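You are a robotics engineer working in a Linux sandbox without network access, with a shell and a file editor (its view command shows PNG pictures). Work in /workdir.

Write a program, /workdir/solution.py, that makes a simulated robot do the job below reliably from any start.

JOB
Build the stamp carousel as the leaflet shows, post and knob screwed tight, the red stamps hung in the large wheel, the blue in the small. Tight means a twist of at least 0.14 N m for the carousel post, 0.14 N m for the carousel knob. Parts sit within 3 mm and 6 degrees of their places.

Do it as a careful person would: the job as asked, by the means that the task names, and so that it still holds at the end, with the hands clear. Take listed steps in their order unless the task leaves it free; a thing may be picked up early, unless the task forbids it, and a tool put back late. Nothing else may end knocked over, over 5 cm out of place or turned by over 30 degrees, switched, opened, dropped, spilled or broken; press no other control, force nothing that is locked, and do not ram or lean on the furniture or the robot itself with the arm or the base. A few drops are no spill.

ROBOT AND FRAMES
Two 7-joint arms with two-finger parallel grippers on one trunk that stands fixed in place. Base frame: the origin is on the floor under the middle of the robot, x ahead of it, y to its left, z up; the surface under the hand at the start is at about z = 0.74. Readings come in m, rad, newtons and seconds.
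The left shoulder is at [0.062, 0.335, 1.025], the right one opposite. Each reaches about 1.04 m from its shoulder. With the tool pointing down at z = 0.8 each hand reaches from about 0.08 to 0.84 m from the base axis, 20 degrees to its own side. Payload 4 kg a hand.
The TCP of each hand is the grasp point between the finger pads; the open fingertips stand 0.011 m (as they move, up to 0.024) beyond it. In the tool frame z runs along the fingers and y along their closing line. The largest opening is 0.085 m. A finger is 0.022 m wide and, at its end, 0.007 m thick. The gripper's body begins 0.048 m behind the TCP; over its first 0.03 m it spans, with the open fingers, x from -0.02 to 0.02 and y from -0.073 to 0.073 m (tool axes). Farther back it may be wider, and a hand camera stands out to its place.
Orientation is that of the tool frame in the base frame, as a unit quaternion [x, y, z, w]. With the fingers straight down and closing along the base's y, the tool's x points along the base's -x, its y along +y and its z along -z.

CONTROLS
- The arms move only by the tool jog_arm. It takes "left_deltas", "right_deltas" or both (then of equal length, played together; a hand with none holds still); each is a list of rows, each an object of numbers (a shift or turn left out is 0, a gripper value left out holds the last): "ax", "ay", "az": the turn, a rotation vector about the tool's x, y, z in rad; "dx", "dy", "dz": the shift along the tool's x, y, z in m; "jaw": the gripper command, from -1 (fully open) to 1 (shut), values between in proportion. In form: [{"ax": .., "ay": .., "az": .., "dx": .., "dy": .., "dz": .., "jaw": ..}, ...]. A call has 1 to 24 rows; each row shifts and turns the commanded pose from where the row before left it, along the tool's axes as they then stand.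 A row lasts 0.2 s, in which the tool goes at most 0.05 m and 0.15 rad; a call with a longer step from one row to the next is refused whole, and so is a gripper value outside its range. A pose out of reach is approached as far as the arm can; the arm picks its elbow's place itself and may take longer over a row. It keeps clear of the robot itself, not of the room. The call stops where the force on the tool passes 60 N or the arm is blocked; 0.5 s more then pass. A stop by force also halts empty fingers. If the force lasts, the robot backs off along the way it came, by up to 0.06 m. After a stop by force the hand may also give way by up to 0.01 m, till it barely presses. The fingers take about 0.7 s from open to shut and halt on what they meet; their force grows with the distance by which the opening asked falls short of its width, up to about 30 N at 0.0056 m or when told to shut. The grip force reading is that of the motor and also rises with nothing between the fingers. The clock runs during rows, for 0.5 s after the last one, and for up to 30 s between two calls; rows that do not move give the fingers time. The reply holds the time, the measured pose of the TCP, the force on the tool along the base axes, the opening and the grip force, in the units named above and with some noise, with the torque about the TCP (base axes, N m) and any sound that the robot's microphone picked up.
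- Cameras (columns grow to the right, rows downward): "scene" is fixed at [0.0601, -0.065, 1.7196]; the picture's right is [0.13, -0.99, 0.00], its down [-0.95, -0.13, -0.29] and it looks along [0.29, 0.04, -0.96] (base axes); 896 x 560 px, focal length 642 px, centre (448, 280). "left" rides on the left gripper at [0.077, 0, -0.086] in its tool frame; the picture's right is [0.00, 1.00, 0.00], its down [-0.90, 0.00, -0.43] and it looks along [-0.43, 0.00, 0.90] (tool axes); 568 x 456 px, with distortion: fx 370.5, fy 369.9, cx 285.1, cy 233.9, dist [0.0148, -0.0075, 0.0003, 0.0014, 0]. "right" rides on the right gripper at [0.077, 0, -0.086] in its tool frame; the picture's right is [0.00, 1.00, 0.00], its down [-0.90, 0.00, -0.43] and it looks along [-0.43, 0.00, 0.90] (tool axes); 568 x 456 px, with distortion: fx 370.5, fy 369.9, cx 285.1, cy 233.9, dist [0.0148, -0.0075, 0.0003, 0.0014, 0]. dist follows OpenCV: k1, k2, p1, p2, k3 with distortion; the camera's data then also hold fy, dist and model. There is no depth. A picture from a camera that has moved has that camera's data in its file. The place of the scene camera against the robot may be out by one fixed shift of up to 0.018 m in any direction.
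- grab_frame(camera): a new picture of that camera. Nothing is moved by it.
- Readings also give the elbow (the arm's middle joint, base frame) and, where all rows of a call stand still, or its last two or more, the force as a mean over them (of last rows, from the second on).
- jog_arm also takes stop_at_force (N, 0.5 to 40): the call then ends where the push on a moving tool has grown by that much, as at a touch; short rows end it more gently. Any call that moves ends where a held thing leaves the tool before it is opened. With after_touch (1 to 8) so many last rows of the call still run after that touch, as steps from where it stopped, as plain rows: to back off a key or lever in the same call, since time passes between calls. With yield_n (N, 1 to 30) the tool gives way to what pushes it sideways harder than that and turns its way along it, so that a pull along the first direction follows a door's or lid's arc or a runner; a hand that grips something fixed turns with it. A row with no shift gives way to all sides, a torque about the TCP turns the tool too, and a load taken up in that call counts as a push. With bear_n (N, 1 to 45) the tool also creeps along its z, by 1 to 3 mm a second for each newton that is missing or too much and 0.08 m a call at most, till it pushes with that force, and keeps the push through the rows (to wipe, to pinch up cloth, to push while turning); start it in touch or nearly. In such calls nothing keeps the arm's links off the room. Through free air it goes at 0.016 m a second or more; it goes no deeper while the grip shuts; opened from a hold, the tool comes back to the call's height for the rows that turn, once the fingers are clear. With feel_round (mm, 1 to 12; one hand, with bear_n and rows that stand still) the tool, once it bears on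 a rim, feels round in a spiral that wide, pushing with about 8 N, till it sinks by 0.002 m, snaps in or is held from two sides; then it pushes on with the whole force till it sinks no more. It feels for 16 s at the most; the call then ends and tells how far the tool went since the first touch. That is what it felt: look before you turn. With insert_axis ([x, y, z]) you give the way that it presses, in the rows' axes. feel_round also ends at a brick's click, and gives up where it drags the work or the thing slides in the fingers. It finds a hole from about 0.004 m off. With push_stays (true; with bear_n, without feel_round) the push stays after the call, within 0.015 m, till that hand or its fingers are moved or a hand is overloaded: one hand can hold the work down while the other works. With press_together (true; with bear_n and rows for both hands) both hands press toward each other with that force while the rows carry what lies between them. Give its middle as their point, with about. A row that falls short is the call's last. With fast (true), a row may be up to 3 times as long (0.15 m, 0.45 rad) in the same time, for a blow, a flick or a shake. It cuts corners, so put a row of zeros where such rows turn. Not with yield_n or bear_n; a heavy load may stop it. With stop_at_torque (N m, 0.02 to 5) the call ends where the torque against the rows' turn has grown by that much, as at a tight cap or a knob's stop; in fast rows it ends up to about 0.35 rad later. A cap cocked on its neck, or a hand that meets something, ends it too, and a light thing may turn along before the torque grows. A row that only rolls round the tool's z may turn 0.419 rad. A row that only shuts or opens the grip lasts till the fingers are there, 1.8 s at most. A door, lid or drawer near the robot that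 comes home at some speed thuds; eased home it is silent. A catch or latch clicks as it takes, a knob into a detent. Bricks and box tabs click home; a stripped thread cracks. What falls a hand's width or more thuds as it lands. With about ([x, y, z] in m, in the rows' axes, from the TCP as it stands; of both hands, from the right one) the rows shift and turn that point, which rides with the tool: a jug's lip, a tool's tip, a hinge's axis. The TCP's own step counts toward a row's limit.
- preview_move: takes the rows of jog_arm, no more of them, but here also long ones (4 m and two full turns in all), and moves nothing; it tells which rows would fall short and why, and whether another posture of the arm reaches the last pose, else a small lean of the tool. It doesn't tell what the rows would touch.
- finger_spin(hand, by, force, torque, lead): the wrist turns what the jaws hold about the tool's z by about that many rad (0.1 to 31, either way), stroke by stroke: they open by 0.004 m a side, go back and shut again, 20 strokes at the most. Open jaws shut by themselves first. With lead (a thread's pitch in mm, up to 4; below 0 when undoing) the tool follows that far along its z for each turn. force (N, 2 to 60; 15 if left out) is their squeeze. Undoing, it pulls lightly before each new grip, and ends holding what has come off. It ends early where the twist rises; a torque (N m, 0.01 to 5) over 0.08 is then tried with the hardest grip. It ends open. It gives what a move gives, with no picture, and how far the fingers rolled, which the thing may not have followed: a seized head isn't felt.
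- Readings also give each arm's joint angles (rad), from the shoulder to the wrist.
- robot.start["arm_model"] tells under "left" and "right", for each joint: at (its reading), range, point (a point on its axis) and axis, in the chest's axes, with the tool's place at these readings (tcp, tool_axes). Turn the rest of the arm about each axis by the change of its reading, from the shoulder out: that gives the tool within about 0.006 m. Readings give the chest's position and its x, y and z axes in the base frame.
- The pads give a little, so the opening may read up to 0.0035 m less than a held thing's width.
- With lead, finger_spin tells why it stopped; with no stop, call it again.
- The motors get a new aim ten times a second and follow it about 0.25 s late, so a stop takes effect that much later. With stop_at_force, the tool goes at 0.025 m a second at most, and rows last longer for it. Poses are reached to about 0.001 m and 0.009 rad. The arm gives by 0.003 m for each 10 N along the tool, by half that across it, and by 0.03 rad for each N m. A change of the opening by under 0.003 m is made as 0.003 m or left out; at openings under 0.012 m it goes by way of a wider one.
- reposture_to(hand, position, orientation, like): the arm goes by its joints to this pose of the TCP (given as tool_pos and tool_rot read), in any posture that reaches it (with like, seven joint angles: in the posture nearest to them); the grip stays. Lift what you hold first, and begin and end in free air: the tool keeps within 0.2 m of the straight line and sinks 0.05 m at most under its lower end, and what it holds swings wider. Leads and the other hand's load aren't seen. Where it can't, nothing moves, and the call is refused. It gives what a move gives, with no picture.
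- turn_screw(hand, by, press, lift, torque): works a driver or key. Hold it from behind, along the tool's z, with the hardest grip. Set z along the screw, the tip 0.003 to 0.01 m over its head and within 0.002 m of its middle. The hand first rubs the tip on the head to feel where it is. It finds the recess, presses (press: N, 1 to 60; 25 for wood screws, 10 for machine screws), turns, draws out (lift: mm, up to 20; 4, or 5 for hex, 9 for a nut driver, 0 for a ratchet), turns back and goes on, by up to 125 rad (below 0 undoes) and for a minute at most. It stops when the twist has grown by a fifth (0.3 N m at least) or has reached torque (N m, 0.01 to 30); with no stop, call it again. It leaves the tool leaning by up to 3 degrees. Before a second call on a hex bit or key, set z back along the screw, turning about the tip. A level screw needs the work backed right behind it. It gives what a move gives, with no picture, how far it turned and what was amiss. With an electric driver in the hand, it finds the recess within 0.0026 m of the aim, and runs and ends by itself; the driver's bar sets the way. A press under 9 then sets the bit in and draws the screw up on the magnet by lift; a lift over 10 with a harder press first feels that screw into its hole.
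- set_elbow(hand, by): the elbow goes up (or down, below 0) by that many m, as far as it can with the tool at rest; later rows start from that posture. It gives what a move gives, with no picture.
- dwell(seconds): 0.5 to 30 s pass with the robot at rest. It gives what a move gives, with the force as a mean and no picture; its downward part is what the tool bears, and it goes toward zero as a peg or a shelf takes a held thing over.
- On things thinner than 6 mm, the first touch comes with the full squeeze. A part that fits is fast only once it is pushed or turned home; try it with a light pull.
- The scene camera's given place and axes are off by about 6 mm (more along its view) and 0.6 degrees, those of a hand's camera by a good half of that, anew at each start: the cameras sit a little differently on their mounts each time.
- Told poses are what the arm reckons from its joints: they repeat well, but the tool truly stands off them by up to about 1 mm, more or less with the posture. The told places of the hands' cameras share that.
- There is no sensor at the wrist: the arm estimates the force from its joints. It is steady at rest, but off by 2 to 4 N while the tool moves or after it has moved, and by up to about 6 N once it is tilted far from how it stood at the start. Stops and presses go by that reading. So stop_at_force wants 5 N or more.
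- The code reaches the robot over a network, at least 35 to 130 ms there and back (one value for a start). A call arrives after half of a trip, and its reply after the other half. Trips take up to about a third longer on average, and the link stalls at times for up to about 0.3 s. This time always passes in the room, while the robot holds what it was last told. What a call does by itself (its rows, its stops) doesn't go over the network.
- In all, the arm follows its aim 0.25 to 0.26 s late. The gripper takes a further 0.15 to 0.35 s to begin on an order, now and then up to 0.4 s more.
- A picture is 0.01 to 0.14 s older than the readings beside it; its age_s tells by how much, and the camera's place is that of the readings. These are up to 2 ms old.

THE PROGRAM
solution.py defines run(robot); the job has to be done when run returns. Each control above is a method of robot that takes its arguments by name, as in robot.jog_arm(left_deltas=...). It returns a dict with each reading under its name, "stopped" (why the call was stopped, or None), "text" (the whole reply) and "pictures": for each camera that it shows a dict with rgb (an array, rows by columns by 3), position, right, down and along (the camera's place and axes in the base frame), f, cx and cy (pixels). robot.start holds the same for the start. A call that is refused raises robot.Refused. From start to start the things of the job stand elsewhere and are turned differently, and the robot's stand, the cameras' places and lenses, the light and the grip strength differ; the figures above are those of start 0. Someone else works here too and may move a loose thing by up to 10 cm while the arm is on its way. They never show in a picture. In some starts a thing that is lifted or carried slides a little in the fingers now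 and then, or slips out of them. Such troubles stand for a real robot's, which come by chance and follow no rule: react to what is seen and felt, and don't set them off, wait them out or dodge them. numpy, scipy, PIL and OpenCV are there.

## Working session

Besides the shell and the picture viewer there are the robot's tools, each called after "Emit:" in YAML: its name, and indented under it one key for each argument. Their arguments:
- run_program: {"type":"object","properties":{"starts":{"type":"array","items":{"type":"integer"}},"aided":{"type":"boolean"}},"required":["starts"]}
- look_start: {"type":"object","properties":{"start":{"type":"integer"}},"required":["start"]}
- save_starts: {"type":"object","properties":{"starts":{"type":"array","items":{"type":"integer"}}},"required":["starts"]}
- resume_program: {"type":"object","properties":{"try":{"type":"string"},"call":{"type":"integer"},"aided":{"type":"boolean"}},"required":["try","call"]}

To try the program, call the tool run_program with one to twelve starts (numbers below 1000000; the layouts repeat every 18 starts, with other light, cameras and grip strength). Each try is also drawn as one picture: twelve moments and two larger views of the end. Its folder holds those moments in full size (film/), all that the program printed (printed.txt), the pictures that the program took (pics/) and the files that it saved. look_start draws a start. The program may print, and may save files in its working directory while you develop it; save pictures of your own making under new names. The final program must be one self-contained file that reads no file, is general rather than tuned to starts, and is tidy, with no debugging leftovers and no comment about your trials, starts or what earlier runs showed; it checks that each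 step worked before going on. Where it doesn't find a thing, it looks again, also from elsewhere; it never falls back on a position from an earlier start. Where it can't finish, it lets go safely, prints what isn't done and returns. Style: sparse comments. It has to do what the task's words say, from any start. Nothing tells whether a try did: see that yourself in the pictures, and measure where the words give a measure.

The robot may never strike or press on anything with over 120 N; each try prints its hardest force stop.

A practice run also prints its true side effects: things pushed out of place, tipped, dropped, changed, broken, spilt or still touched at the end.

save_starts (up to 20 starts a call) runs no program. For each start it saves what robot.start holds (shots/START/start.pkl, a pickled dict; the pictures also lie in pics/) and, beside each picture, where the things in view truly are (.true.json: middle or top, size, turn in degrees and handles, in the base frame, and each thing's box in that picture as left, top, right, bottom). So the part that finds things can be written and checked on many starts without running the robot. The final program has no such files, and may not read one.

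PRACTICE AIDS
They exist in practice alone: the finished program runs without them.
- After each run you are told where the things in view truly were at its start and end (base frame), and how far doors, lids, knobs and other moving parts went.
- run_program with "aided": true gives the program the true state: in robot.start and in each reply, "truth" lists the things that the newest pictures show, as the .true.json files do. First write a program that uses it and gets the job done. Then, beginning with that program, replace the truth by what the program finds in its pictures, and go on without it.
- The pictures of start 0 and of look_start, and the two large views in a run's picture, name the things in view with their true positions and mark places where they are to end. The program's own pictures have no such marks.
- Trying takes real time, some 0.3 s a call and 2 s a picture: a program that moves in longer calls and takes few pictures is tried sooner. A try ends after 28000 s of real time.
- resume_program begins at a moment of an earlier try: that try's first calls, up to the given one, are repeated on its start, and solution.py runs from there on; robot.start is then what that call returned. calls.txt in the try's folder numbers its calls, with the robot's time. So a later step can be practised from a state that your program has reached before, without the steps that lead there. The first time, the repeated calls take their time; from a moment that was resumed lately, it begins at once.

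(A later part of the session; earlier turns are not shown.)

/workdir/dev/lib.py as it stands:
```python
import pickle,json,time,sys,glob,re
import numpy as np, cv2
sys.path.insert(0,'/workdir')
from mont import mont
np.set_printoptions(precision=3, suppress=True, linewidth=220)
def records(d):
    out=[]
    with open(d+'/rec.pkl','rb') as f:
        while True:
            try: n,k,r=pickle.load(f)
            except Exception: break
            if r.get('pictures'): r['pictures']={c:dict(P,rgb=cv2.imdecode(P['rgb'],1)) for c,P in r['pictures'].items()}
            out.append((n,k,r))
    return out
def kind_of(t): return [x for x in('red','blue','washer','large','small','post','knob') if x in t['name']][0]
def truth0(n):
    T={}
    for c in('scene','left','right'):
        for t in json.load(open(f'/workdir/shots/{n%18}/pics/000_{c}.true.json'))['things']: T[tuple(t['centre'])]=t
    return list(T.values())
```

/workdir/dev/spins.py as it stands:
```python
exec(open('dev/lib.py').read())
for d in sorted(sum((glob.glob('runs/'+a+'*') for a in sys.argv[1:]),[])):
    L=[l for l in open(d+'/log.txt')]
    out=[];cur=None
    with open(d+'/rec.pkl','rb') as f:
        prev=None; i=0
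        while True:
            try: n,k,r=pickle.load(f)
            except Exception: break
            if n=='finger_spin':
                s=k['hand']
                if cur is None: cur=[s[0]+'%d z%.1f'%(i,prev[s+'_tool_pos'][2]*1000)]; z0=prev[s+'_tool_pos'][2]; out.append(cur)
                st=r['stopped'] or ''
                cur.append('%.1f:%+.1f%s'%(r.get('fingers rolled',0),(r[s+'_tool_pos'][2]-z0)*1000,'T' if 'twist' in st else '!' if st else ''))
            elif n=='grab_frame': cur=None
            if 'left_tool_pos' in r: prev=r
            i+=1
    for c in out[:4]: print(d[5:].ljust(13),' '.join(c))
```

```bash
cd /workdir && python dev/finals.py 032; python dev/spins.py 032 | awk '{print $1,$2,$3,$(NF-2),$(NF-1),$NF}'; cat runs/032_*/log.txt | grep -c ' steer'; cat runs/032_*/log.txt | grep ' hung ' | sed 's/[][]/ /g' | awk '{d=sqrt($4*$4+$5*$5); print d}' | sort -n | tail -5; grep -l -i -e crack runs/03*/log.txt; cat runs/03[12]*/log.txt | grep '|' | cut -d'|' -f2 | sed 's/[-0-9.]\+/N/g' | sort | uniq -c | sort -rn | head -20 | cut -c1-200
```

```text
start154 large drift  +0 n 6 z [0.826] in-wheel 1.4 nominal 1.4 | small drift  -1 n 4 z [0.929] in-wheel 1.7 nominal 2.2 [('sher', 0.935), ('sher', 0.831), ('post', 0.914), ('knob', 0.977)]
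start155 large drift  +0 n 6 z [0.826] in-wheel 1.4 nominal 1.4 | small drift  +1 n 4 z [0.929] in-wheel 1.2 nominal 1.4 [('sher', 0.831), ('sher', 0.935), ('post', 0.914), ('knob', 0.977)]
start157 large drift  +0 n 6 z [0.826] in-wheel 1.4 nominal 1.4 | small drift  +0 n 4 z [0.929] in-wheel 1.4 nominal 1.4 [('sher', 0.935), ('sher', 0.831), ('post', 0.914), ('knob', 0.977)]
start159 large drift  +0 n 6 z [0.826] in-wheel 1.4 nominal 1.4 | small drift  +1 n 4 z [0.929] in-wheel 1.7 nominal 2.2 [('sher', 0.831), ('sher', 0.935), ('post', 0.914), ('knob', 0.977)]
start160 large drift  +0 n 6 z [0.826] in-wheel 1.4 nominal 1.4 | small drift  -1 n 4 z [0.929] in-wheel 1.2 nominal 1.0 [('sher', 0.935), ('sher', 0.831), ('post', 0.914), ('knob', 0.977)]
start161 large drift  +0 n 6 z [0.826] in-wheel 1.4 nominal 1.4 | small drift  +0 n 4 z [0.929] in-wheel 1.4 nominal 1.4 [('sher', 0.935), ('sher', 0.831), ('post', 0.914), ('knob', 0.977)]
start162 large drift  +0 n 6 z [0.826] in-wheel 1.4 nominal 1.4 | small drift  +0 n 4 z [0.929] in-wheel 2.2 nominal 2.2 [('sher', 0.831), ('sher', 0.935), ('post', 0.914), ('knob', 0.977)]
start164 large drift  -1 n 6 z [0.826] in-wheel 2.0 nominal 2.2 | small drift  +2 n 4 z [0.929] in-wheel 1.6 nominal 2.2 [('sher', 0.831), ('sher', 0.935), ('post', 0.914), ('knob', 0.977)]
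start165 large drift  -2 n 6 z [0.826] in-wheel 2.2 nominal 3.6 | small drift  +0 n 4 z [0.929] in-wheel 1.4 nominal 1.4 [('sher', 0.935), ('sher', 0.831), ('post', 0.914), ('knob', 0.977)]
start167 large drift  +0 n 6 z [0.826] in-wheel 1.0 nominal 1.0 | small drift  +0 n 4 z [0.929] in-wheel 1.4 nominal 1.4 [('sher', 0.935), ('sher', 0.831), ('post', 0.914), ('knob', 0.977)]
start168 large drift  -1 n 6 z [0.826] in-wheel 1.2 nominal 2.0 | small drift  +1 n 4 z [0.929] in-wheel 1.2 nominal 1.4 [('sher', 0.935), ('sher', 0.831), ('post', 0.914), ('knob', 0.977)]
start171 large drift  -1 n 6 z [0.826] in-wheel 1.5 nominal 2.3 | small drift  -2 n 4 z [0.929] in-wheel 1.2 nominal 2.2 [('sher', 0.831), ('sher', 0.935), ('post', 0.914), ('knob', 0.977)]
032_start154 l267 z936.6 3.0:-6.8 0.0:-7.7T 0.0:-6.1T
032_start154 l433 z1009.0 3.0:-8.6 0.5:-8.2T 0.0:-7.7T
032_start155 r211 z936.0 3.0:-6.9 2.0:-5.5T 0.0:-5.6T
032_start155 r371 z1010.1 3.0:-7.9 2.4:-8.0T 0.0:-8.7T
032_start157 r266 z936.0 3.0:-5.4 1.6:-6.0T 0.0:-5.3T
032_start157 l421 z1009.0 3.0:-8.9 0.4:-9.1T 0.0:-7.4T
032_start159 r237 z933.1 3.0:-1.3 2.0:-3.1T 0.0:-2.6T
032_start159 r392 z1010.0 3.0:-8.3 2.4:-8.3T 0.0:-9.3T
032_start160 r230 z934.7 3.0:-3.3 1.6:-4.0T 0.0:-4.3T
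032_start160 l409 z1010.2 3.0:-8.3 0.5:-8.2T 0.0:-8.5T
032_start161 r244 z935.5 2.0:-4.8T 0.5:-5.7 0.3:-5.0T
032_start161 r422 z1008.1 3.0:-6.1 2.4:-5.6T 0.0:-6.1T
032_start162 r320 z938.9 3.0:-8.5 2.0:-8.4T 0.0:-8.5T
032_start162 r476 z1012.0 3.0:-8.6 2.4:-10.8T 0.0:-10.5T
032_start164 r252 z934.3 2.0:-4.6T 0.5:-4.7 0.0:-4.7T
032_start164 r429 z1009.8 3.0:-8.1 2.4:-8.3T 0.0:-7.7T
032_start165 r251 z934.9 3.0:-4.4 1.6:-4.6T 0.0:-4.9T
032_start165 l409 z1008.6 3.0:-7.7 0.5:-7.4T 0.0:-7.0T
032_start167 r287 z934.4 2.0:-4.5T 0.5:-4.1 0.2:-4.1T
032_start167 l446 z1010.2 3.0:-8.9 0.4:-9.1T 0.0:-8.7T
032_start168 l243 z934.2 0.3:-4.0T 0.5:-4.0 0.0:-3.9T
032_start168 r408 z1009.6 3.0:-8.7 2.4:-8.5T 0.0:-7.9T
032_start171 r376 z934.4 3.0:-3.0 2.0:-3.4T 0.3:-3.5T
032_start171 l554 z1008.4 2.3:-7.3 0.2:-8.2T 0.0:-7.9T
120
1.52912
1.53769
1.65518
1.68651
1.90671
    599  strokes: N
    599  fingers rolled: N
     27  left hand out of reach, approached as far as the arm can: row N (row N: joint N, N at its end (N is at the shoulder); short by N m and N rad)
     23  the right tool went since the first touch: [N, N, N]
      9  the left tool went since the first touch: [N, N, N]
      8  right hand would fall short: row N, N, N, N (row N: the arm would meet the other arm; short by N m and N rad; no clear posture reaches the last pose from here; it does with the tool turned by
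      5  right hand would fall short: row N, N, N (row N: the arm would meet the other arm; short by N m and N rad; no clear posture reaches the last pose from here; it does with the tool turned by [N
      3  right hand would fall short: row N, N, N, N, N (row N: the arm would meet the other arm; short by N m and N rad; no clear posture reaches the last pose from here; it does with the tool turned
      3  heard: thud
      2  left hand would fall short: row N, N, N (row N: joint N, N at its end (N is at the shoulder); short by N m and N rad; no clear posture reaches the last pose from here; it does with the tool t
      1  left hand would fall short: row N, N, N, N, N, N (row N: joint N, N at its end (N is at the shoulder); short by N m and N rad; another posture of the arm reaches the last pose)
      1  left hand would fall short: row N, N, N, N (row N: joint N, N at its end (N is at the shoulder); short by N m and N rad; another posture of the arm reaches the last pose)
      1  left hand would fall short: row N, N (row N: the arm would meet the other arm; short by N m and N rad; no clear posture reaches the last pose from here; it does with the tool turned by [N, N,
      1  left hand would fall short: row N, N (row N: joint N, N at its end (N is at the shoulder); short by N m and N rad; another posture of the arm reaches the last pose)
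      1  left hand would fall short: row N (row N: joint N, N at its end (N is at the shoulder); short by N m and N rad; another posture of the arm reaches the last pose)
```

```bash
cd /workdir && grep -h -A1 'out of reach, approached' runs/03[12]*/log.txt | grep -v '^--' | cut -c1-210 | head -24; grep -c 'out of reach, approached' runs/03[12]*/log.txt | tr '\n' ' ' | sed 's/runs.//g; s/.log.txt//g'
```

```text
 275  393       | left hand out of reach, approached as far as the arm can: row 3 (row 3: joint 6, 7 at its end (1 is at the shoulder); short by 0.023 m and 0.0 rad)
 275  393       short left [0.38 0.5  1.08 1.9  0.  ] [  41.9 -517.6  -65.5] [0.7, 1.4, 1.0] 
 285  404       | left hand out of reach, approached as far as the arm can: row 1 (row 1: joint 6, 7 at its end (1 is at the shoulder); short by 0.023 m and 0.0 rad)
 285  404       short left [0.38 0.5  1.08 1.9  0.  ] [  41.6 -515.8  -55. ] [1.0, 0.8, 0.8] 
 288  406       | left hand out of reach, approached as far as the arm can: row 1 (row 1: joint 6, 7 at its end (1 is at the shoulder); short by 0.019 m and 0.017 rad)
 288  406       short left [0.38 0.5  1.08 1.9  0.  ] [  41.  -514.1  -47.1] [1.8, 0.0, 0.5] 
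 291  407       | left hand out of reach, approached as far as the arm can: row 1 (row 1: joint 6, 7 at its end (1 is at the shoulder); short by 0.018 m and 0.017 rad)
 291  407       short left [0.38 0.5  1.08 1.9  0.  ] [  41.4 -513.3  -41.2] [1.0, -0.1, -0.1] 
 294  408       | left hand out of reach, approached as far as the arm can: row 1 (row 1: joint 6, 7 at its end (1 is at the shoulder); short by 0.032 m and 0.017 rad)
 294  408       short left [0.38 0.5  1.08 1.9  0.  ] [  40.9 -511.6  -32.8] [1.0, 0.2, 0.2] 
 297  410       | left hand out of reach, approached as far as the arm can: row 1 (row 1: joint 6, 7 at its end (1 is at the shoulder); short by 0.023 m and 0.017 rad)
 297  410       short left [0.38 0.5  1.08 1.9  0.  ] [  40.5 -509.   -22.4] [1.2, 0.0, 0.1] 
 300  411       | left hand out of reach, approached as far as the arm can: row 1 (row 1: joint 6, 7 at its end (1 is at the shoulder); short by 0.017 m and 0.0 rad)
 300  411       short left [0.38 0.5  1.08 1.9  0.  ] [  39.6 -507.8  -16.9] [1.2, 0.3, -0.6] 
 303  413       | left hand out of reach, approached as far as the arm can: row 1 (row 1: joint 6, 7 at its end (1 is at the shoulder); short by 0.01 m and 0.017 rad)
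 303  413       short left [0.38 0.5  1.08 1.9  0.  ] [  40.1 -506.7  -10.1] [1.3, 0.3, -0.2] 
 306  414       | left hand out of reach, approached as far as the arm can: row 1 (row 1: joint 6, 7 at its end (1 is at the shoulder); short by 0.006 m and 0.0 rad)
 306  414       short left [0.38 0.5  1.08 1.9  0.  ] [  39.3 -505.9   -5.5] [1.7, -0.1, 0.5] 
 555  933       | left hand out of reach, approached as far as the arm can: row 18 (row 18: joint 6, 7 at its end (1 is at the shoulder); short by 0.002 m and 0.07 rad)
 555  933       short left [0.473 0.01  1.008 3.978 0.   ] [-0.574  2.189 -2.509] [0.4, -0.6, 2.3] 
 557  946       | left hand out of reach, approached as far as the arm can: row 18 (row 18: joint 6, 7 at its end (1 is at the shoulder); short by 0.002 m and 0.07 rad)
 557  946       short left [0.473 0.01  1.008 3.978 0.   ] [-0.374  2.589 -2.054] [-0.7, 1.2, 0.8] 
 559  959       | left hand out of reach, approached as far as the arm can: row 18 (row 18: joint 6, 7 at its end (1 is at the shoulder); short by 0.002 m and 0.07 rad)
 559  959       short left [0.473 0.01  1.007 3.978 0.   ] [-0.974  2.289 -0.599] [1.6, -1.0, 2.3] 
031_start142:0 031_start143:0 031_start144:0 031_start145:0 031_start146:0 031_start147:0 031_start148:0 031_start149:0 031_start150:0 031_start151:0 031_start152:0 031_start153:0 032_start154:0 032_start155:0 032_start157:0 032_start159:0 032_start160:0 032_start161:0 032_start162:0 032_start164:0 032_start165:0 032_start167:0 032_start168:0 032_start171:27 
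```

```bash
cd /workdir && wc -l src/*.py && cat src/3_arm.py
```

```text
  198 src/1_shapes.py
  255 src/2_vision.py
  192 src/3_arm.py
  168 src/4_scene.py
  521 src/5_job.py
  367 src/6_build.py
 1701 total


# ---------------------------------------------------------------- arms

TIP, PLAY = 0.024, 0.012  # the gripping fingertips beyond the TCP; what the fingers open by


class Mishap(Exception):
    """A step went wrong and may be tried again."""


def frame(pose):
    """Tool axes. At yaw 0 the camera is on the robot's side; a positive tilt lifts it."""
    return spin(pose[3]) @ turn([0, np.pi + pose[4], 0])


def pose_at(point, in_tool, yaw, tilt):
    """The pose that brings a point of the tool frame to a point of the room."""
    return np.r_[point - frame([0, 0, 0, yaw, tilt]) @ in_tool, yaw, tilt]


def raised(pose, by):
    return pose + [0, 0, by, 0, 0]


def backed(pose, by):
    return pose - np.r_[by * frame(pose)[:, 2], 0, 0]


def level(pose, z):
    return raised(pose, z - pose[2])


def between(start, path, stride, swing):
    for goal in path:
        gap = goal - start
        count = int(np.ceil(max(np.linalg.norm(gap[:3]) / stride, np.hypot(*gap[3:]) / swing, 1)))
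        yield from np.linspace(start, goal, count + 1)[1:]
        start = goal


def yaws_like(yaw, period):
    """All yaws that a wrist might have which equal the given one but for whole periods."""
    return yaw % period + period * np.arange(-int(7 / period) - 1, int(7 / period) + 1)


def jaw(opening):
    return float(np.clip(1 - opening / 0.0425, -1, 1))


class Arm:
    WRIST, REACH = 0.31, 0.715
    POSTURE = [-0.335, 0.12, 0.176, 1.62, -0.02, 1.4, 1.758]

    def __init__(self, robot, side):
        self.robot, self.side, self.sign = robot, side, 1 if side == 'left' else -1
        self.shoulder = np.add(robot.start['chest position'], robot.start['arm_model'][side]['point'][1])
        self.home = np.array([0.38, 0.50 * self.sign, 1.08, 1.9 * self.sign, 0.0])
        self.held = self.hold = None  # the part in the fingers and its pose in the tool frame
        self.taken_at = self.taken_from = self.gripped = None  # on taking it: hand's pose, part's height, opening
        self.read(robot.start, resync=True)
        camera = robot.start['pictures'][side]
        axes = Rotation.from_matrix(np.array([camera[k] for k in ('right', 'down', 'along')])).as_matrix()
        self.mount = (camera['position'] - self.p) @ self.R, axes @ self.R  # of the camera, as told
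        self.eye = np.zeros(6)  # the error of that

    def read(self, reply, resync=False):
        self.p = np.array(reply[self.side + '_tool_pos'])
        self.R = Rotation.from_quat(reply[self.side + '_tool_rot']).as_matrix()
        self.opening, self.joints = reply[self.side + '_opening'], reply[self.side + '_joint angles']
        self.reply = reply #DEV
        if resync:
            # The last joint tells which full turn the yaw is on.
            yaw = bearing(self.p - self.WRIST * self.R[:, 2] - self.shoulder) + self.sign * (np.pi - self.joints[6])
            yaw += wrap(bearing(self.R[:, 1]) - np.pi / 2 - yaw)
            self.pose, self.aim = np.r_[self.p, yaw, np.arctan2(self.R[2, 0], -self.R[2, 2])], self.R
        if self.held:
            self.take(self.held, self.hold)
        return reply

    @property
    def dropped(self):
        return self.held is not None and self.opening < 0.006

    def take(self, thing, hold):
        self.held, self.hold = thing, hold
        thing.o, thing.R = self.p + self.R @ hold.o, self.R @ hold.R

    def rows(self, poses):
        p, R, rows = self.pose[:3], self.aim, []
        for pose in poses:
            step = np.r_[(pose[:3] - p) @ R, Rotation.from_matrix(R.T @ frame(pose)).as_rotvec()]
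            rows.append(dict(zip(('dx', 'dy', 'dz', 'ax', 'ay', 'az'), map(float, step))))
            p, R = pose[:3], frame(pose)
        return rows

    def send(self, rows, **options):
        return self.robot.jog_arm(**{self.side + '_deltas': rows}, **options)

    def jog(self, poses, opening=None, **options):
        """Plays the poses; tells whether the hand got to the last."""
        rows = self.rows(poses)
        if opening is not None:
            rows[0]['jaw'] = jaw(opening)
        reply = self.read(self.send(rows, **options))
        self.pose, self.aim = poses[-1], frame(poses[-1])
        miss = np.linalg.norm(self.p - self.pose[:3])
        arrived = not reply['stopped'] and miss < 0.005 and np.abs(self.R - self.aim).max() < 0.04
        if 'left the tool' in (reply['stopped'] or ''):
            reply = self.robot.dwell(seconds=2)
        if not arrived or (miss > 0.002 and not options):
            log('      short', self.side, poses[-1], (self.p - self.pose[:3]) * 1000, reply[self.side + '_force'], (reply['stopped'] or '')[:75]) #DEV
            self.read(reply, resync=True)
        self.check_grip()
        return arrived

    def check_grip(self):
        if self.dropped:
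            raise Mishap('the %s slipped out of the fingers' % NAMES[self.held.kind])
        if self.held and self.opening < self.gripped - 0.0015:
            self.gripped = self.opening
            raise Mishap('the %s slid in the fingers' % NAMES[self.held.kind])

    def move(self, *path, stride=0.045, opening=None, **options):
        poses = [pose for a, b in zip((self.pose, *path), path) for pose in (*between(a, [b], stride, 0.135), b)]
        return all(self.jog(poses[i:i + 24], opening, **options) for i in range(0, len(poses), 24))

    def creep(self, *path, stride=0.005):
        return self.move(*path, stride=stride, stop_at_force=8)

    def can(self, *path):
        rows = self.rows(between(self.pose, path, 0.5, 1.2))
        try:
            return 'every row is in reach' in self.robot.preview_move(**{self.side + '_deltas': rows})
        except self.robot.Refused:
            return False

    def wrist(self, pose):
        return pose[:3] + self.WRIST * (np.cos(pose[4]) * UP + np.sin(pose[4]) * heading(pose[3])) - self.shoulder

    def stretch(self, pose):
        return abs(np.linalg.norm(self.wrist(pose)) - 0.485) / (self.REACH - 0.485)

    def strain(self, pose):
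        """A rough measure of how hard the pose is to reach; above 1 it is not worth trying."""
        return max(self.stretch(pose), abs(self.sign * (pose[3] - bearing(self.wrist(pose))) - 3.0) / 2.9)

    def drawn_in(self, pose):
        """The pose, brought toward the shoulder as far as reaching it needs."""
        wrist = self.wrist(pose)
        excess = np.hypot(*wrist[:2]) - np.sqrt(self.REACH ** 2 - wrist[2] ** 2)
        return pose - np.r_[max(excess, 0) * unit(wrist[:2]), 0, 0, 0]

    def unwind(self):
        """Takes the usual posture with the hand at home."""
        position, orientation = self.home[:3].tolist(), Rotation.from_matrix(frame(self.home)).as_quat().tolist()
        with contextlib.suppress(self.robot.Refused):
            reply = self.robot.reposture_to(hand=self.side, position=position, orientation=orientation,
                                            like=self.POSTURE)
            self.read(reply, resync=True)
        log('unwound', self.side, self.pose, self.joints) #DEV

    def settle(self, pose):
        """Gets to the pose in spite of the joints' friction, by coming down on it anew."""
        self.move(pose, stride=0.01)
        for _ in range(5):
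            if apart(self.p, pose) < 0.4 * MM:
                break
            aim = self.pose + 0.7 * np.r_[pose[:2] - self.p[:2], 0, 0, 0]
            self.jog([raised(aim, 0.005), raised(aim, 0.005), aim])

    def feel(self, radius):
        """Bears down and feels round for a hole, then eases off sideways."""
        self.read(self.send([{}], bear_n=8, feel_round=radius), resync=True)
        log('   felt', self.p, self.reply[self.side + '_force']) #DEV
        self.read(self.send([{}] * 5, yield_n=3), resync=True)
        log('   eased', self.p, self.reply[self.side + '_force']) #DEV

    def twist(self, angle, torque, force=15):
        """Turns what is between the fingers; gives the angle rolled and whether the torque was reached."""
        lead = PITCH if angle > 0 else -PITCH
        reply = self.robot.finger_spin(hand=self.side, by=angle, force=force, torque=torque, lead=lead)
        self.read(reply, resync=True)
        log('   spun', reply.get('fingers rolled'), reply.get('strokes'), self.p, self.opening, reply['stopped']) #DEV
        self.check_grip()
        return abs(reply['fingers rolled']), 'twist' in (reply['stopped'] or '')

    def grip(self, opening):
        self.read(self.send([{'jaw': jaw(opening)}]))

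    def look(self):
        return View(self.robot.grab_frame(camera=self.side)['pictures'][self.side], self)
```

```bash
cd /workdir && cat src/5_job.py
```

```text
# ---------------------------------------------------------------- handling

class Unfinished(Exception):
    """The job cannot be carried on."""


# Where the fingertips come on the upright part, and its width there (mm).
GRIPS = {'washer': (-3, 28), 'large': (7, 30), 'small': (7, 30), 'red': (46, 22), 'blue': (46, 22),
         'post': (49, 25), 'knob': (17, 30)}
PAD = np.array([0, 0, TIP - 0.007])
KEEP_CLEAR, ORBIT = 0.102, 0.13  # radii round the spindle: where no loose part may be, and where parts are carried
# Poses of the left hand for pictures, from the base: over the table, over the spindle, and farther out.
SURVEY = np.array([(-0.05, 0.25, 1.06, 1.4, 0), (-0.17, 0.14, 1.06, 0.6, 0), (0.02, 0.08, 1.06, 0.4, 0),
                   (0, 0, 0.95, 0.4, 0), (0, 0, 0.99, 2.4, 0), (0, 0, 0.97, 4.4, 0)])
OUTSKIRTS = np.array([(-0.12, 0.42, 1.04, 1.6, 0), (0.06, 0.36, 1.04, 0.8, 0), (0.08, 0.16, 0.98, 0.6, 0),
                      (-0.15, 0.03, 0.92, 3.0, 0), (-0.2, 0.22, 0.98, 2.4, 0)])


def lean(hold):
    """The tool's tilt at which the held part is upright."""
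    return np.arctan2(hold.axis[0], -hold.axis[2])


def footprint(thing):
    """Its middle, and how far from that it reaches sideways."""
    middle = (thing.points.min(0) + thing.points.max(0)) / 2
    return middle, np.hypot(*(thing.points - middle)[:, :2].T).max()


class Hands:
    """Looks for parts, picks them up and sets them down."""

    def __init__(self, robot):
        self.robot, self.scene = robot, None
        self.arms = [Arm(robot, 'left'), Arm(robot, 'right')]
        self.arm, self.tried = self.arms[0], []

    def other(self, arm):
        return self.arms[arm is self.arms[0]]

    def orbit(self, start, goal):
        """Waypoints that carry a part low round the carousel, to be lifted beside it and away from the table's edge."""
        centre = self.scene.base.o
        begin = bearing(start[:3] - centre)
        end = bearing(goal[:3] - centre) if apart(goal, centre) > 0.03 else np.clip(begin, -np.pi / 2, np.pi / 2)
        sweep = wrap(end - begin)
        lead_in, way_round = abs(apart(start, centre) - ORBIT) + MM, ORBIT * abs(sweep)
        return [np.r_[(centre + ORBIT * heading(begin + share * sweep))[:2], 0,
                      start[3:] + (goal - start)[3:] * (lead_in + share * way_round) / (lead_in + way_round)]
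                for share in np.linspace(0, 1, int(abs(sweep) / 0.5) + 2)]

    def routes(self, arm, goal, opening=None):
        """Yields the lowest clear ways to the goal: up, across and down."""
        def gaps(poses):
            return self.scene.gaps(poses, opening or arm.opening, arm.held and arm.hold, [arm.held], height=0.01)

        def margin(pose):
            return min(0.012, *(min(0.6 * gap, 0.005) + 0.3 * apart(pose, end) + 0.03 * abs(pose - end)[3:].sum()
                                for end, gap in ends))
        ends = list(zip((arm.pose, goal), gaps([arm.pose, goal])))
        centre = self.scene.base.o
        inbound = arm.held and apart(goal, centre) < ORBIT and apart(arm.pose, centre) > KEEP_CLEAR
        for detour in [self.orbit(arm.pose, goal), []] if inbound else [[]]:
            low = [arm.pose] + detour
            for z in np.arange(arm.pose[2] if detour else max(arm.pose[2], goal[2]), 1.16, 0.015):
                path = [arm.drawn_in(level(p, z)) for p in low]
                path += [arm.drawn_in(level(p, max(z, goal[2]))) for p in (low[-1], goal)] + [goal]
                path = [b for a, b in zip([arm.pose] + path, path) if np.abs(a - b).max() > 1e-6] or [goal]
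                poses = list(between(arm.pose, path, 0.01, 0.15))
                if ends[1][1] > MM and all(gap >= margin(pose) for pose, gap in zip(poses, gaps(poses))):
                    yield path
                    break

    def use(self, arm):
        """Gets the other hand out of the way, and this arm out of a posture that is near its shoulder's stop."""
        self.arm = arm
        self.park(self.other(arm))
        if not arm.held and (arm.joints[1] < -0.25 or abs(arm.joints[0]) > 2):
            self.park(arm)
            arm.unwind()

    def park(self, arm):
        if np.abs(arm.pose - arm.home).max() > 0.02:
            over = [arm.drawn_in(level(arm.pose, max(1.05, arm.pose[2]))), arm.home]
            arm.move(*(next(self.routes(arm, arm.home), over) if self.scene else over))

    def travel(self, arm, goal, then=(), opening=None):
        """Goes to the goal if it can go on from there as given; tells whether it went."""
        self.use(arm)
        for path in self.routes(arm, goal, opening):
            if arm.can(*path, *then):
                if not arm.move(*path, stride=0.02 if arm.held else 0.045, opening=opening):
                    raise Mishap('the %s hand was stopped on its way' % arm.side)
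                return True
            log('   cannot', arm.side, goal, len(path)) #DEV
        log('   no way', arm.side, goal) #DEV
        return False

    def views_from(self, arm, poses):
        views = []
        for pose in poses:
            while min(self.scene.gaps([arm.drawn_in(pose)], 0.085)) < 0.025 and pose[2] < 1.12:
                pose = raised(pose, 0.02)
            with contextlib.suppress(Mishap):
                if self.travel(arm, arm.drawn_in(pose), opening=0.085):
                    views.append(arm.look())
        return views

    def views_over(self, arm, poses):
        poses = np.r_[self.scene.base.o[:2], 0, 0, 0] + poses * [1, arm.sign, 1, arm.sign, 1]
        lowest = max(t.top for t in self.scene.things) + 0.05
        return self.views_from(arm, [level(pose, max(pose[2], lowest)) for pose in poses])

    def views_round(self, point, height, spread):
        """Pictures of a place from three sides."""
        arm = min(self.arms, key=lambda a: np.linalg.norm(point - a.shoulder) - 0.15 * (a is self.arm))
        yaw = bearing(point - arm.shoulder) + arm.sign * 1.0
        return self.views_from(arm, [np.r_[(point + spread * heading(yaw + a))[:2], height, yaw, 0]
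                                     for a in (np.pi, 1.6, -1.6)])

    def views_under(self, sides):
        """Slanting pictures of what lies under the wheels."""
        views = []
        for side in sides:
            point = self.scene.base.o + ORBIT * heading(side) + 0.1 * UP
            options = [(arm, np.r_[point, yaw, -0.4])
                       for arm in self.arms for yaw in yaws_like(side + np.pi, 2 * np.pi)]
            arm, pose = min(options, key=lambda o: o[0].strain(o[1]) ** 4 + 0.4 * (o[0] is not self.arm))
            views += self.views_from(arm, [pose])
        return views

    def bases(self):
        """Yields the carousel's base as it is seen from one place after another."""
        ground = TABLE + MAT_THICKNESS
        for (x, y), arm in itertools.product(((0.38, 0.05), (0.30, 0.25), (0.50, 0.20)), self.arms):
            self.use(arm)
            arm.move(np.array([x, y * arm.sign, 1.10, 0.3 * arm.sign, 0]))
            view = arm.look()
            for score, spot in sorted(round_spots(view, 'base', ground), key=lambda s: -s[0])[:2]:
                base = refit(Thing('base', np.r_[spot[:2], ground]), [view], [], 2 * np.array(AROUND))
                log('base', base.o, score, base.support) #DEV
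                if score + base.support > 0.95:
                    yield base

    def survey(self):
        for base in self.bases():
            scene, views = Scene(base), {}
            self.scene = scene
            for arm in self.arms:
                arm.eye = np.zeros(6)
                views[arm] = self.views_over(arm, SURVEY)
                calibrate(arm, views[arm], [base, scene.mat], (12, 8, 5, 3, 2))
                log('first', arm.side, scene.base.o * 1000, support(match(scene.mat, views[arm], [base], 3))) #DEV
            every = [view for arm in self.arms for view in views[arm]]
            if support(match(scene.mat, every, [base], 3)) > 0.4:
                break
        else:
            raise Unfinished('the carousel base was not found')
        scene.find_leaflet(every)
        scene.detect(every)
        for arm in self.arms:
            calibrate(arm, views[arm], [scene.mat] + scene.things, (3, 2, 1.5))
            log('eye', arm.side, arm.eye * 1000, 'base', scene.base.o * 1000) #DEV
        if not scene.complete:
            self.search()
        for thing in scene.loose('washer', 'post'):
            if thing.tilt < 0.1 and (thing.kind == 'post' or thing.o[2] > scene.floor(thing.o) + PEG_HEIGHT / 2):
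                holder = 'cup' if thing.kind == 'post' else 'peg'
                scene.things.append(Thing(holder, np.r_[thing.o[:2], scene.floor(thing.o)]))
        for t in scene.loose(): log('  ', t.kind, t.o, round(np.degrees(t.tilt)), round(t.support, 2)) #DEV

    def examine(self, views, least):
        self.scene.refresh(views)
        self.scene.detect(views, least)

    def search(self):
        """Looks round the place where a part was lost, then farther and farther afield, till none is missing."""
        place, self.scene.lost_at, views = self.scene.lost_at, None, []
        rounds = [functools.partial(self.views_over, arm, poses)
                  for poses in (SURVEY, OUTSKIRTS) for arm in (self.arm, self.other(self.arm))]
        rounds.insert(1, functools.partial(self.views_under, np.arange(1, 8) * np.pi / 4))
        if place is not None:
            rounds.insert(0, functools.partial(self.views_round, place, 1.0, 0.07))
        for k, pictures in enumerate(rounds):
            log('search', k, [k for k in PARTS if self.scene.missing(k)], place) #DEV
            views += pictures()
            self.examine(views, 0.56 if k < 2 else 0.47)
            if self.scene.complete:
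                break
        self.scene.lost_at = None

    def inspect(self, thing):
        """Measures a tipped part anew, close up."""
        sides = bearing(thing.mark - self.scene.base.o) + np.array([-0.7, 0, 0.7])
        views = self.views_round(thing.mark, 0.88, 0.05) if self.lies_free(thing) else self.views_under(sides)
        self.scene.forget(thing)
        self.scene.detect(views, 0.56)
        found = min(self.scene.loose(thing.kind), key=lambda t: apart(t.mark, thing.mark), default=None)
        if found is None or apart(found.mark, thing.mark) > 0.02:
            raise Mishap('the %s is not where it was' % NAMES[thing.kind])
        log('inspected', found.kind, found.o, found.axis, np.degrees(found.tilt), found.support) #DEV
        return found

    def grasps(self, arm, thing, tilts):
        """Yields the reachable ways to take the part: pose and width. Unless it lies, tilts count from its axis."""
        tips, width = MM * np.array(GRIPS[thing.kind])
        if thing.lying:
            places, yaws = [(MARKS[thing.kind], width)], yaws_like(bearing(thing.axis), np.pi)
            places += [(0.008, 2 * thing.radius)] * (thing.kind in ('red', 'blue'))
        else:
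            places = [(tips + TIP - PAD[2], width)]
            yaws = [yaw for yaw in yaws_like(0, np.pi / 12) if abs(thing.axis @ heading(yaw + np.pi / 2)) < 0.15]
        for (height, width), yaw, tilt in itertools.product(places, yaws, tilts):
            rise = 0 if thing.lying else min(0.011 * abs(tilt), 0.0025)
            slant = 0 if thing.lying else np.arcsin(thing.axis @ heading(yaw))
            pad = PAD - [0.006 * np.sin(tilt), 0, 0]
            pose = self.scene.off_floor(pose_at(thing.at(height + rise), pad, yaw, tilt + slant))
            if arm.strain(pose) < 1:
                yield pose, width

    def room(self, pose, opening, hold=None, ignore=(), way=UP):
        """The clearance on the last stretch to the pose."""
        least, stretch = 1.0, (pose + np.r_[back * way, 0, 0] for back in (0, 0.015, 0.03, 0.05, 0.07, 0.1))
        for gap in self.scene.gaps(stretch, opening, hold, ignore):
            least = min(least, gap)
            if least < 0.002:
                break
        return least

    def tries(self, pose):
        """How often a hand has been there, so that what failed is not simply repeated."""
        return sum((abs(pose - old) < [0.006, 0.006, 0.006, 0.1, 0.1]).all() for old in self.tried)

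    def pick(self, thing, options):
        """Grips the part by the best of the options (cost, arm, pose, width) that has room; returns the arm or None."""
        ranked = []
        for cost, arm, pose, width in options:
            room = self.room(pose, width + PLAY, ignore=[thing])
            if room > 0.002:
                ranked.append((cost - 800 * min(room, 0.008) + 5 * self.tries(pose), arm, pose, width))
        for _, arm, pose, width in sorted(ranked, key=lambda o: o[0])[:30]:
            hover = level(pose, max(thing.top + 0.015, self.scene.mat.o[2] + 0.07) + TIP)
            if self.travel(arm, hover, then=[pose], opening=width + PLAY):
                log('pick', thing.kind, arm.side, pose, 'room', round(self.room(pose, width + PLAY, ignore=[thing]), 4), len(ranked)) #DEV
                self.tried.append(pose)
                self.close_on(arm, thing, pose + self.sight(arm, thing, 0.007), width)
                return arm
        return None

    def sight(self, arm, thing, leeway):
        """Checks in a new picture that the part and its neighbours are still there; returns how far it has shifted."""
        before, views = thing.mark, [arm.look()]
        seen = refit(thing, views, self.scene.without(thing), AROUND)
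        log('   sight', (seen.mark - before) * 1000, round(seen.support, 2), round(seen.shown, 2)) #DEV
        if seen.support < 0.38 and seen.shown <= 0.1:
            return np.zeros(5)
        if seen.support < 0.38:
            self.scene.forget(thing)
            raise Mishap('the %s is not where it was' % NAMES[thing.kind])
        thing.o, thing.R = seen.o, seen.R
        if not self.scene.refresh(views) or apart(seen.mark, before) > leeway:
            raise Mishap('things have moved')
        return np.r_[seen.mark - before, 0, 0]

    def close_on(self, arm, thing, pose, width):
        if not arm.creep(level(pose, arm.pose[2]), pose):
            self.scene.forget(thing)
            raise Mishap('the fingers met something on the way down')
        self.sight(arm, thing, 0.004 if thing.tilt < 0.25 else 0.007)
        arm.grip(0)
        if abs(arm.opening - width) > 0.004:
            log('   grip', arm.opening) #DEV
            arm.grip(width + PLAY)
            self.scene.forget(thing)
            raise Mishap('the %s was not gripped' % NAMES[thing.kind])
        # The pads centre the part and square its axis.
        hold = thing.seen_from(arm.p, arm.R)
        hold.shift(np.r_[0, -hold.mark[1], 0, np.cross(hold.axis, unit(hold.axis * [1, 0, 1]))], hold.mark)
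        arm.take(thing, hold)
        arm.taken_at, arm.taken_from, arm.gripped = arm.pose, thing.bottom, arm.opening
        seen = fit(thing, [arm.look()], self.scene.without(thing), slack(xy=0.001), (3, 2, 1))
        log('   grip', arm.opening, hold.o * 1000, (seen.o - thing.o) @ arm.R * 1000, round(seen.support, 2)) #DEV
        if seen.support > 0.4:
            arm.take(thing, seen.seen_from(arm.p, arm.R))

    def measure_hold(self, arm):
        """Measures how the part sits in the fingers: as before, slid down or turned. Gives the view if it was seen."""
        thing, view, (x, y, _), still, pads = arm.held, arm.look(), arm.R.T, np.zeros(3), arm.p + arm.R @ PAD

        def attempt(doubt, slid, turned, along, across, tilt):
            start = copy.copy(thing)
            start.shift(np.r_[-slid * MM * UP, still], pads)
            start.shift(np.r_[still, turned * y], pads)
            freedom = np.array([np.r_[across * MM * x, still], np.r_[0.4 * MM * y, still],
                                np.r_[along * MM * UP, still], np.r_[still, tilt * y],
                                np.r_[still, 0.03 * thing.axis * (thing.kind in WHEELS)]]).T
            seen = fit(start, [view], self.scene.without(thing), freedom, (4, 2, 1), pads)
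            return seen.support - doubt, seen
        fits = [attempt(0, 0, 0, 0, 0.3, 0)] + [attempt(0.07, slid, 0, 3, 0.2, 0) for slid in range(0, 16, 5)]
        fits += [attempt(0.14, slid, 0, 3, 1, 0.06) for slid in (0, 5)]
        if fits[0][0] < 0.4 and max(f[0] for f in fits) < 0.55:
            fits += [attempt(0.07, slid, 0, 3, 0.2, 0) for slid in range(20, 46, 5)]
            fits += [attempt(0.14 + 0.015 * abs(k), slid, 0.15 * k, 3, 1, 0.08)
                     for slid in range(0, 40, 6) for k in range(-8, 9)]
        seen = max(fits, key=lambda f: f[0])[1]
        hold = seen.seen_from(arm.p, arm.R)
        log('   hold', (hold.o - arm.hold.o) * 1000, round(lean(hold) - lean(arm.hold), 3), np.array([f[1].support for f in fits[:7]] + [seen.support]).round(2), round(seen.shown, 2)) #DEV
        if seen.support > 0.42:
            arm.take(thing, hold)
            return view
        arm.jog([arm.pose] * 3)  # notices if it is gone
        return None

    def check_hold(self, arm, tilt):
        """Makes sure that the held part is upright within that tilt; gives the view."""
        view = self.measure_hold(arm)
        if view is None or arm.held.tilt > tilt:
            raise Mishap('the %s sits askew in the fingers' % NAMES[arm.held.kind])
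        return view

    def lift(self, arm):
        thing, before = arm.held, arm.hold.mark
        upright = thing.tilt < 0.25
        if not arm.move(raised(arm.pose, 0.03), stride=0.01):
            raise Mishap('the %s could not be lifted' % NAMES[thing.kind])
        self.check_hold(arm, 0.25 if upright else np.pi)
        if upright and np.linalg.norm(arm.hold.mark - before) > 0.005:
            raise Mishap('the %s slid in the fingers' % NAMES[thing.kind])

    def release(self, arm):
        """Opens the fingers and lifts them clear of the part."""
        thing, arm.held = arm.held, None
        arm.grip(arm.opening + PLAY - 0.002)
        arm.move(level(arm.pose, max(arm.pose[2] + 0.04, thing.top + 0.02 + TIP)), stride=0.015)

    def openness(self, spot, size, cylinders):
        """The room round a part of that size at the spot."""
        ring = np.r_[spot[:2], self.scene.floor(spot)] + arc(size / MM + 10, 10, circle(24))[:, :3]
        return min(apart(spot, self.scene.base.o) - KEEP_CLEAR - size + 0.01, self.scene.gap(ring, cylinders))

    def landings(self, arm, tilt, taker, margin):
        """Yields poses with that much room which put the held part on the mat at that tool tilt, the handiest first."""
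        scene, hold, options, axes = self.scene, arm.hold, [], frame([0, 0, 0, 0, tilt])
        model = Thing(hold.kind, axes @ hold.o, axes @ hold.R)
        middle, size = footprint(model)
        height, cylinders, upright = middle[2] - model.bottom, solids(scene.without(arm.held)), model.tilt < 0.25
        for cell in itertools.product(np.arange(-0.12, 0.13, 0.02), np.arange(-0.26, 0.27, 0.02), [0]):
            spot = scene.mat.place(np.array(cell))
            spare, awkward = apart(spot, scene.base.o) - KEEP_CLEAR - size, taker.stretch(np.r_[spot + 0.08 * UP, 0, 0])
            if (scene.inset(spot) < min(size, 0.04) + margin or (upright and spare < 2 * margin) or awkward > 0.9
                    or scene.gap(spot[None] + 0.005 * UP, cylinders) < min(hold.radius + margin, 0.03)):
                continue
            cost = 2 * apart(spot, arm.pose) + awkward ** 2 - 30 * self.openness(spot, size, cylinders)
            cost += 8 * max(0.0, -cell[0] - 0.03)  # away from the table's edge
            for yaw in yaws_like(0, np.pi / 6):
                pose = scene.off_floor(pose_at(spot + height * UP, middle @ axes, yaw, tilt))
                if arm.strain(pose) < 0.9:
                    options.append((cost + 0.15 * abs(yaw - arm.pose[3]) + arm.strain(pose) ** 2, pose))
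        for _, pose in sorted(options, key=lambda o: o[0]):
            mark = pose[:3] + frame(pose) @ hold.mark
            again = scene.off_floor(pose_at(mark, PAD, pose[3], 0.8 * np.sign(model.axis[0])))
            if (self.room(pose, 0.04, hold, [arm.held]) > margin
                    and (upright or (arm.strain(again) < 0.9 and self.room(again, 0.04, ignore=[arm.held]) > margin))):
                yield pose

    def tilts_to_rest(self, hold):
        """The tool tilts that stand the held part up, unless it is held by its foot, or else lay it on its side."""
        upright = [lean(hold)] * bool((hold.mark - PAD) @ hold.axis < 0.02)
        sides = [lean(hold) + k * np.radians(LYING[hold.kind][0]) for k in (-1, 1) if hold.kind in LYING]
        return [tilt for tilt in upright + sorted(wrap(np.array(sides)), key=abs) if abs(tilt) < 1.0]

    def set_down(self, arm, taker=None):
        """Puts the held part on a free spot that the taker reaches, upright if it can be, or else back where it was."""
        thing = arm.held
        spots = [itertools.islice(self.landings(arm, tilt, taker or arm, margin), 10)
                 for tilt in self.tilts_to_rest(arm.hold) for margin in (0.01, 0.005)]
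        pose = next((p for p in itertools.chain(*spots, [arm.taken_at])
                     if self.travel(arm, raised(p, 0.03), then=[p])), None)
        if pose is None:
            raise Mishap('there is no free spot for the %s' % NAMES[thing.kind])
        spot, upright = thing.o, thing.tilt < 0.25
        self.measure_hold(arm)
        if upright and thing.tilt > 0.02:
            arm.move(pose_at(spot, arm.hold.o, pose[3], np.clip(lean(arm.hold), pose[4] - 0.25, pose[4] + 0.25)))
        self.let_down(arm)

    def let_down(self, arm):
        """Lowers the held part onto what is under it and lets go."""
        thing, scene = arm.held, self.scene
        rest = scene.off_floor(raised(arm.pose, scene.floor(thing.o) - thing.bottom))
        if arm.creep(raised(rest, 0.004)):
            arm.creep(rest, stride=0.0015)
        log('set down', thing.kind, arm.side, arm.pose, thing.o, np.degrees(thing.tilt)) #DEV
        self.release(arm)
        thing.R = spin(thing.yaw) if thing.tilt < 0.25 else thing.R
        ground = arm.taken_from if apart(arm.pose, arm.taken_at) < 0.004 else scene.floor(thing.o)
        thing.o = thing.o + (ground - thing.bottom) * UP
        self.sight(arm, thing, 0.015)

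    def lies_free(self, thing):
        """Whether nothing of the carousel is above the part."""
        roofs = solids([t for t in self.scene.things if not t.loose and t.bottom > thing.bottom + 0.02])
        return all(self.scene.gap(thing.points + up * UP, roofs) > MM
                   for up in np.arange(0.01, 0.1, 0.006) if thing.top + up > 0.78)

    def pinches(self, arm, thing):
        """Yields the reachable ways to get the fingers either side of a part, however it lies: pose and width."""
        heights, yaws = CYLINDERS[thing.kind][:, 1:].mean(1), yaws_like(bearing(thing.axis), np.pi / 8)
        for height, yaw, tilt in itertools.product(heights, yaws, (0, 0.2, -0.4, 0.4, 0.7, 1.0, 1.2)):
            # A thin part needs the pads' lowest corner.
            pad = [-0.009 * np.sign(tilt), 0, TIP - 0.002] if thing.kind == 'washer' else PAD
            pose = self.scene.off_floor(pose_at(thing.at(height), pad, yaw, tilt))
            x, y, z = thing.seen_from(pose[:3], frame(pose)).points.T
            y = y[(abs(x) < 0.013) & (z < TIP + 0.002)]
            if len(y) > 5 and np.ptp(y) < 0.085 - PLAY and arm.strain(pose) < 1:
                yield pose + np.r_[frame(pose)[:, 1] * (y.min() + y.max()) / 2, 0, 0], np.ptp(y)

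    def way_out(self, thing, pose, opening):
        """The best clear path, if any, that takes a pinched part into the open: up, across, down, and the hand away."""
        scene, hold, cylinders = self.scene, thing.seen_from(pose[:3], frame(pose)), solids(self.scene.without(thing))
        middle, size = footprint(thing)
        spots = [middle + length * heading(angle) for length in np.arange(0.04, 0.2, 0.03) for angle in circle(16)]
        spots.sort(key=lambda p: apart(p, middle) - 6 * self.openness(p, size, cylinders)
                   - 3 * min(scene.inset(p), 0.04))
        for spot, up in itertools.product(spots[:12], (0.003, 0.025, 0.075)):
            end = pose + np.r_[spot - middle + (scene.floor(spot) - scene.floor(middle)) * UP, 0, 0]
            path = [raised(pose, up), level(end, pose[2] + up), end, backed(end, 0.07)]
            # At first it may touch its neighbours.
            poses = between(raised(pose, min(up, 0.025)), path[up < 0.03:], 0.008, 1)
            if all(gap > MM for gap in scene.gaps(poses, opening, hold, [thing], -0.004)):
        return None

    def drag(self, thing):
        """Pinches a part wherever there is room and draws it into the open; tells whether a hand got at it."""
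        options = []
        for arm in self.arms:
            for (pose, width), play in itertools.product(self.pinches(arm, thing), (PLAY, 0.007)):
                room = self.room(pose, width + play, ignore=[thing], way=-frame(pose)[:, 2])
                cost = abs(pose[4]) + arm.strain(pose) + self.tries(pose) - 200 * (play + min(room, 0.006))
                cost += thing.lying * abs(wrap(pose[3] - bearing(thing.axis), np.pi / 2))
                if room > MM:
                    options.append((cost, arm, pose, width + play))
        for _, arm, pose, opening in sorted(options, key=lambda o: o[0])[:30]:
            path = self.way_out(thing, pose, opening)
            if path is not None and self.travel(arm, backed(pose, 0.07), then=[pose, *path], opening=opening):
                log('drag', thing.kind, arm.side, pose, opening, path[1] - pose) #DEV
                self.tried.append(pose)
                seen = refit(thing, [arm.look()], self.scene.without(thing), AROUND)
                shift = np.r_[seen.mark - thing.mark, 0, 0] * (seen.support > 0.45)  # the wheel may hide it
                if arm.creep(arm.pose + shift, pose + shift):
                    arm.grip(0)
                    arm.creep(*path[:2] + shift)
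                    arm.creep(level(arm.pose, path[2][2]))
                    arm.grip(opening + 0.003)
                    thing.o = thing.o + (arm.pose - pose)[:3]
                arm.creep(backed(arm.pose, 0.07))
                self.scene.forget(thing)
                self.search()
                return True
        return False

    def shift(self, thing, taker=None):
        """Moves a part to a free spot, upright or ready to be stood up; tells whether a hand got at it."""
        thing = self.inspect(thing) if thing.tilt > 0.25 else thing
        tilts = np.arange(-5, 6) * 0.2 if thing.lying else (0,) if thing.kind == 'washer' else (0, 0.3, -0.3, 0.6, -0.6)
        options = []
        for arm in self.arms if self.lies_free(thing) else []:
            for pose, width in self.grasps(arm, thing, tilts):
                hold = thing.seen_from(pose[:3], frame(pose))
                rests = self.tilts_to_rest(hold)
                if rests:
                    cost = 2 * max(abs(pose[4]), abs(rests[0])) + 3 * (rests[0] != lean(hold)) + arm.strain(pose) ** 2
                    cost += 0.1 * abs(pose[3] - arm.pose[3]) + 0.3 * (arm is not self.arm)
                    options.append((cost, arm, pose, width))
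        arm = self.pick(thing, options)
        if arm is None:
            return self.drag(thing)
        self.lift(arm)
        self.set_down(arm, taker)
        return True

    def move_aside(self, thing, taker=None):
        """Moves the part, or else one that hems it in."""
        near = sorted((t for t in self.scene.loose() if apart(t.mark, thing.mark) < 0.1),
                      key=lambda t: apart(t.mark, thing.mark))
        if not any(self.shift(t, taker) for t in near if t in self.scene.things):
            raise Mishap('no hand can get at the %s' % NAMES[thing.kind])

    def fetch(self, arm, thing, yaw, tilt=0.0):
        """Grips an upright part from above, or else makes that possible; tells whether it is held."""
        options = [(abs(pose[3] - yaw) + abs(pose[3] - arm.pose[3]) + 3 * arm.strain(pose) ** 2, arm, pose, width)
                   for pose, width in self.grasps(arm, thing, [tilt])]
        if thing.tilt < 0.25 and self.pick(thing, options):
            return True
        self.move_aside(thing, arm)
        return False

    def recover(self):
        """Brings the working hand back to a safe, empty state."""
        arm = self.arm
        if arm.dropped:
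            self.scene.forget(arm.held)
            arm.held = None
        elif arm.held and self.measure_hold(arm) and arm.held.tilt < 0.05 and apart(arm.pose, arm.taken_at) < 0.003:
            self.let_down(arm)
        elif arm.pose[2] < 1.08:
            arm.creep(arm.drawn_in(raised(arm.pose, 0.06)))
        if arm.held:
            self.set_down(arm)

    def leave(self):
        for _ in range(3):
            with contextlib.suppress(Mishap, self.robot.Refused):
                if self.arm.held:
                    self.recover()
                self.park(self.arm)
                self.park(self.other(self.arm))
                return
```

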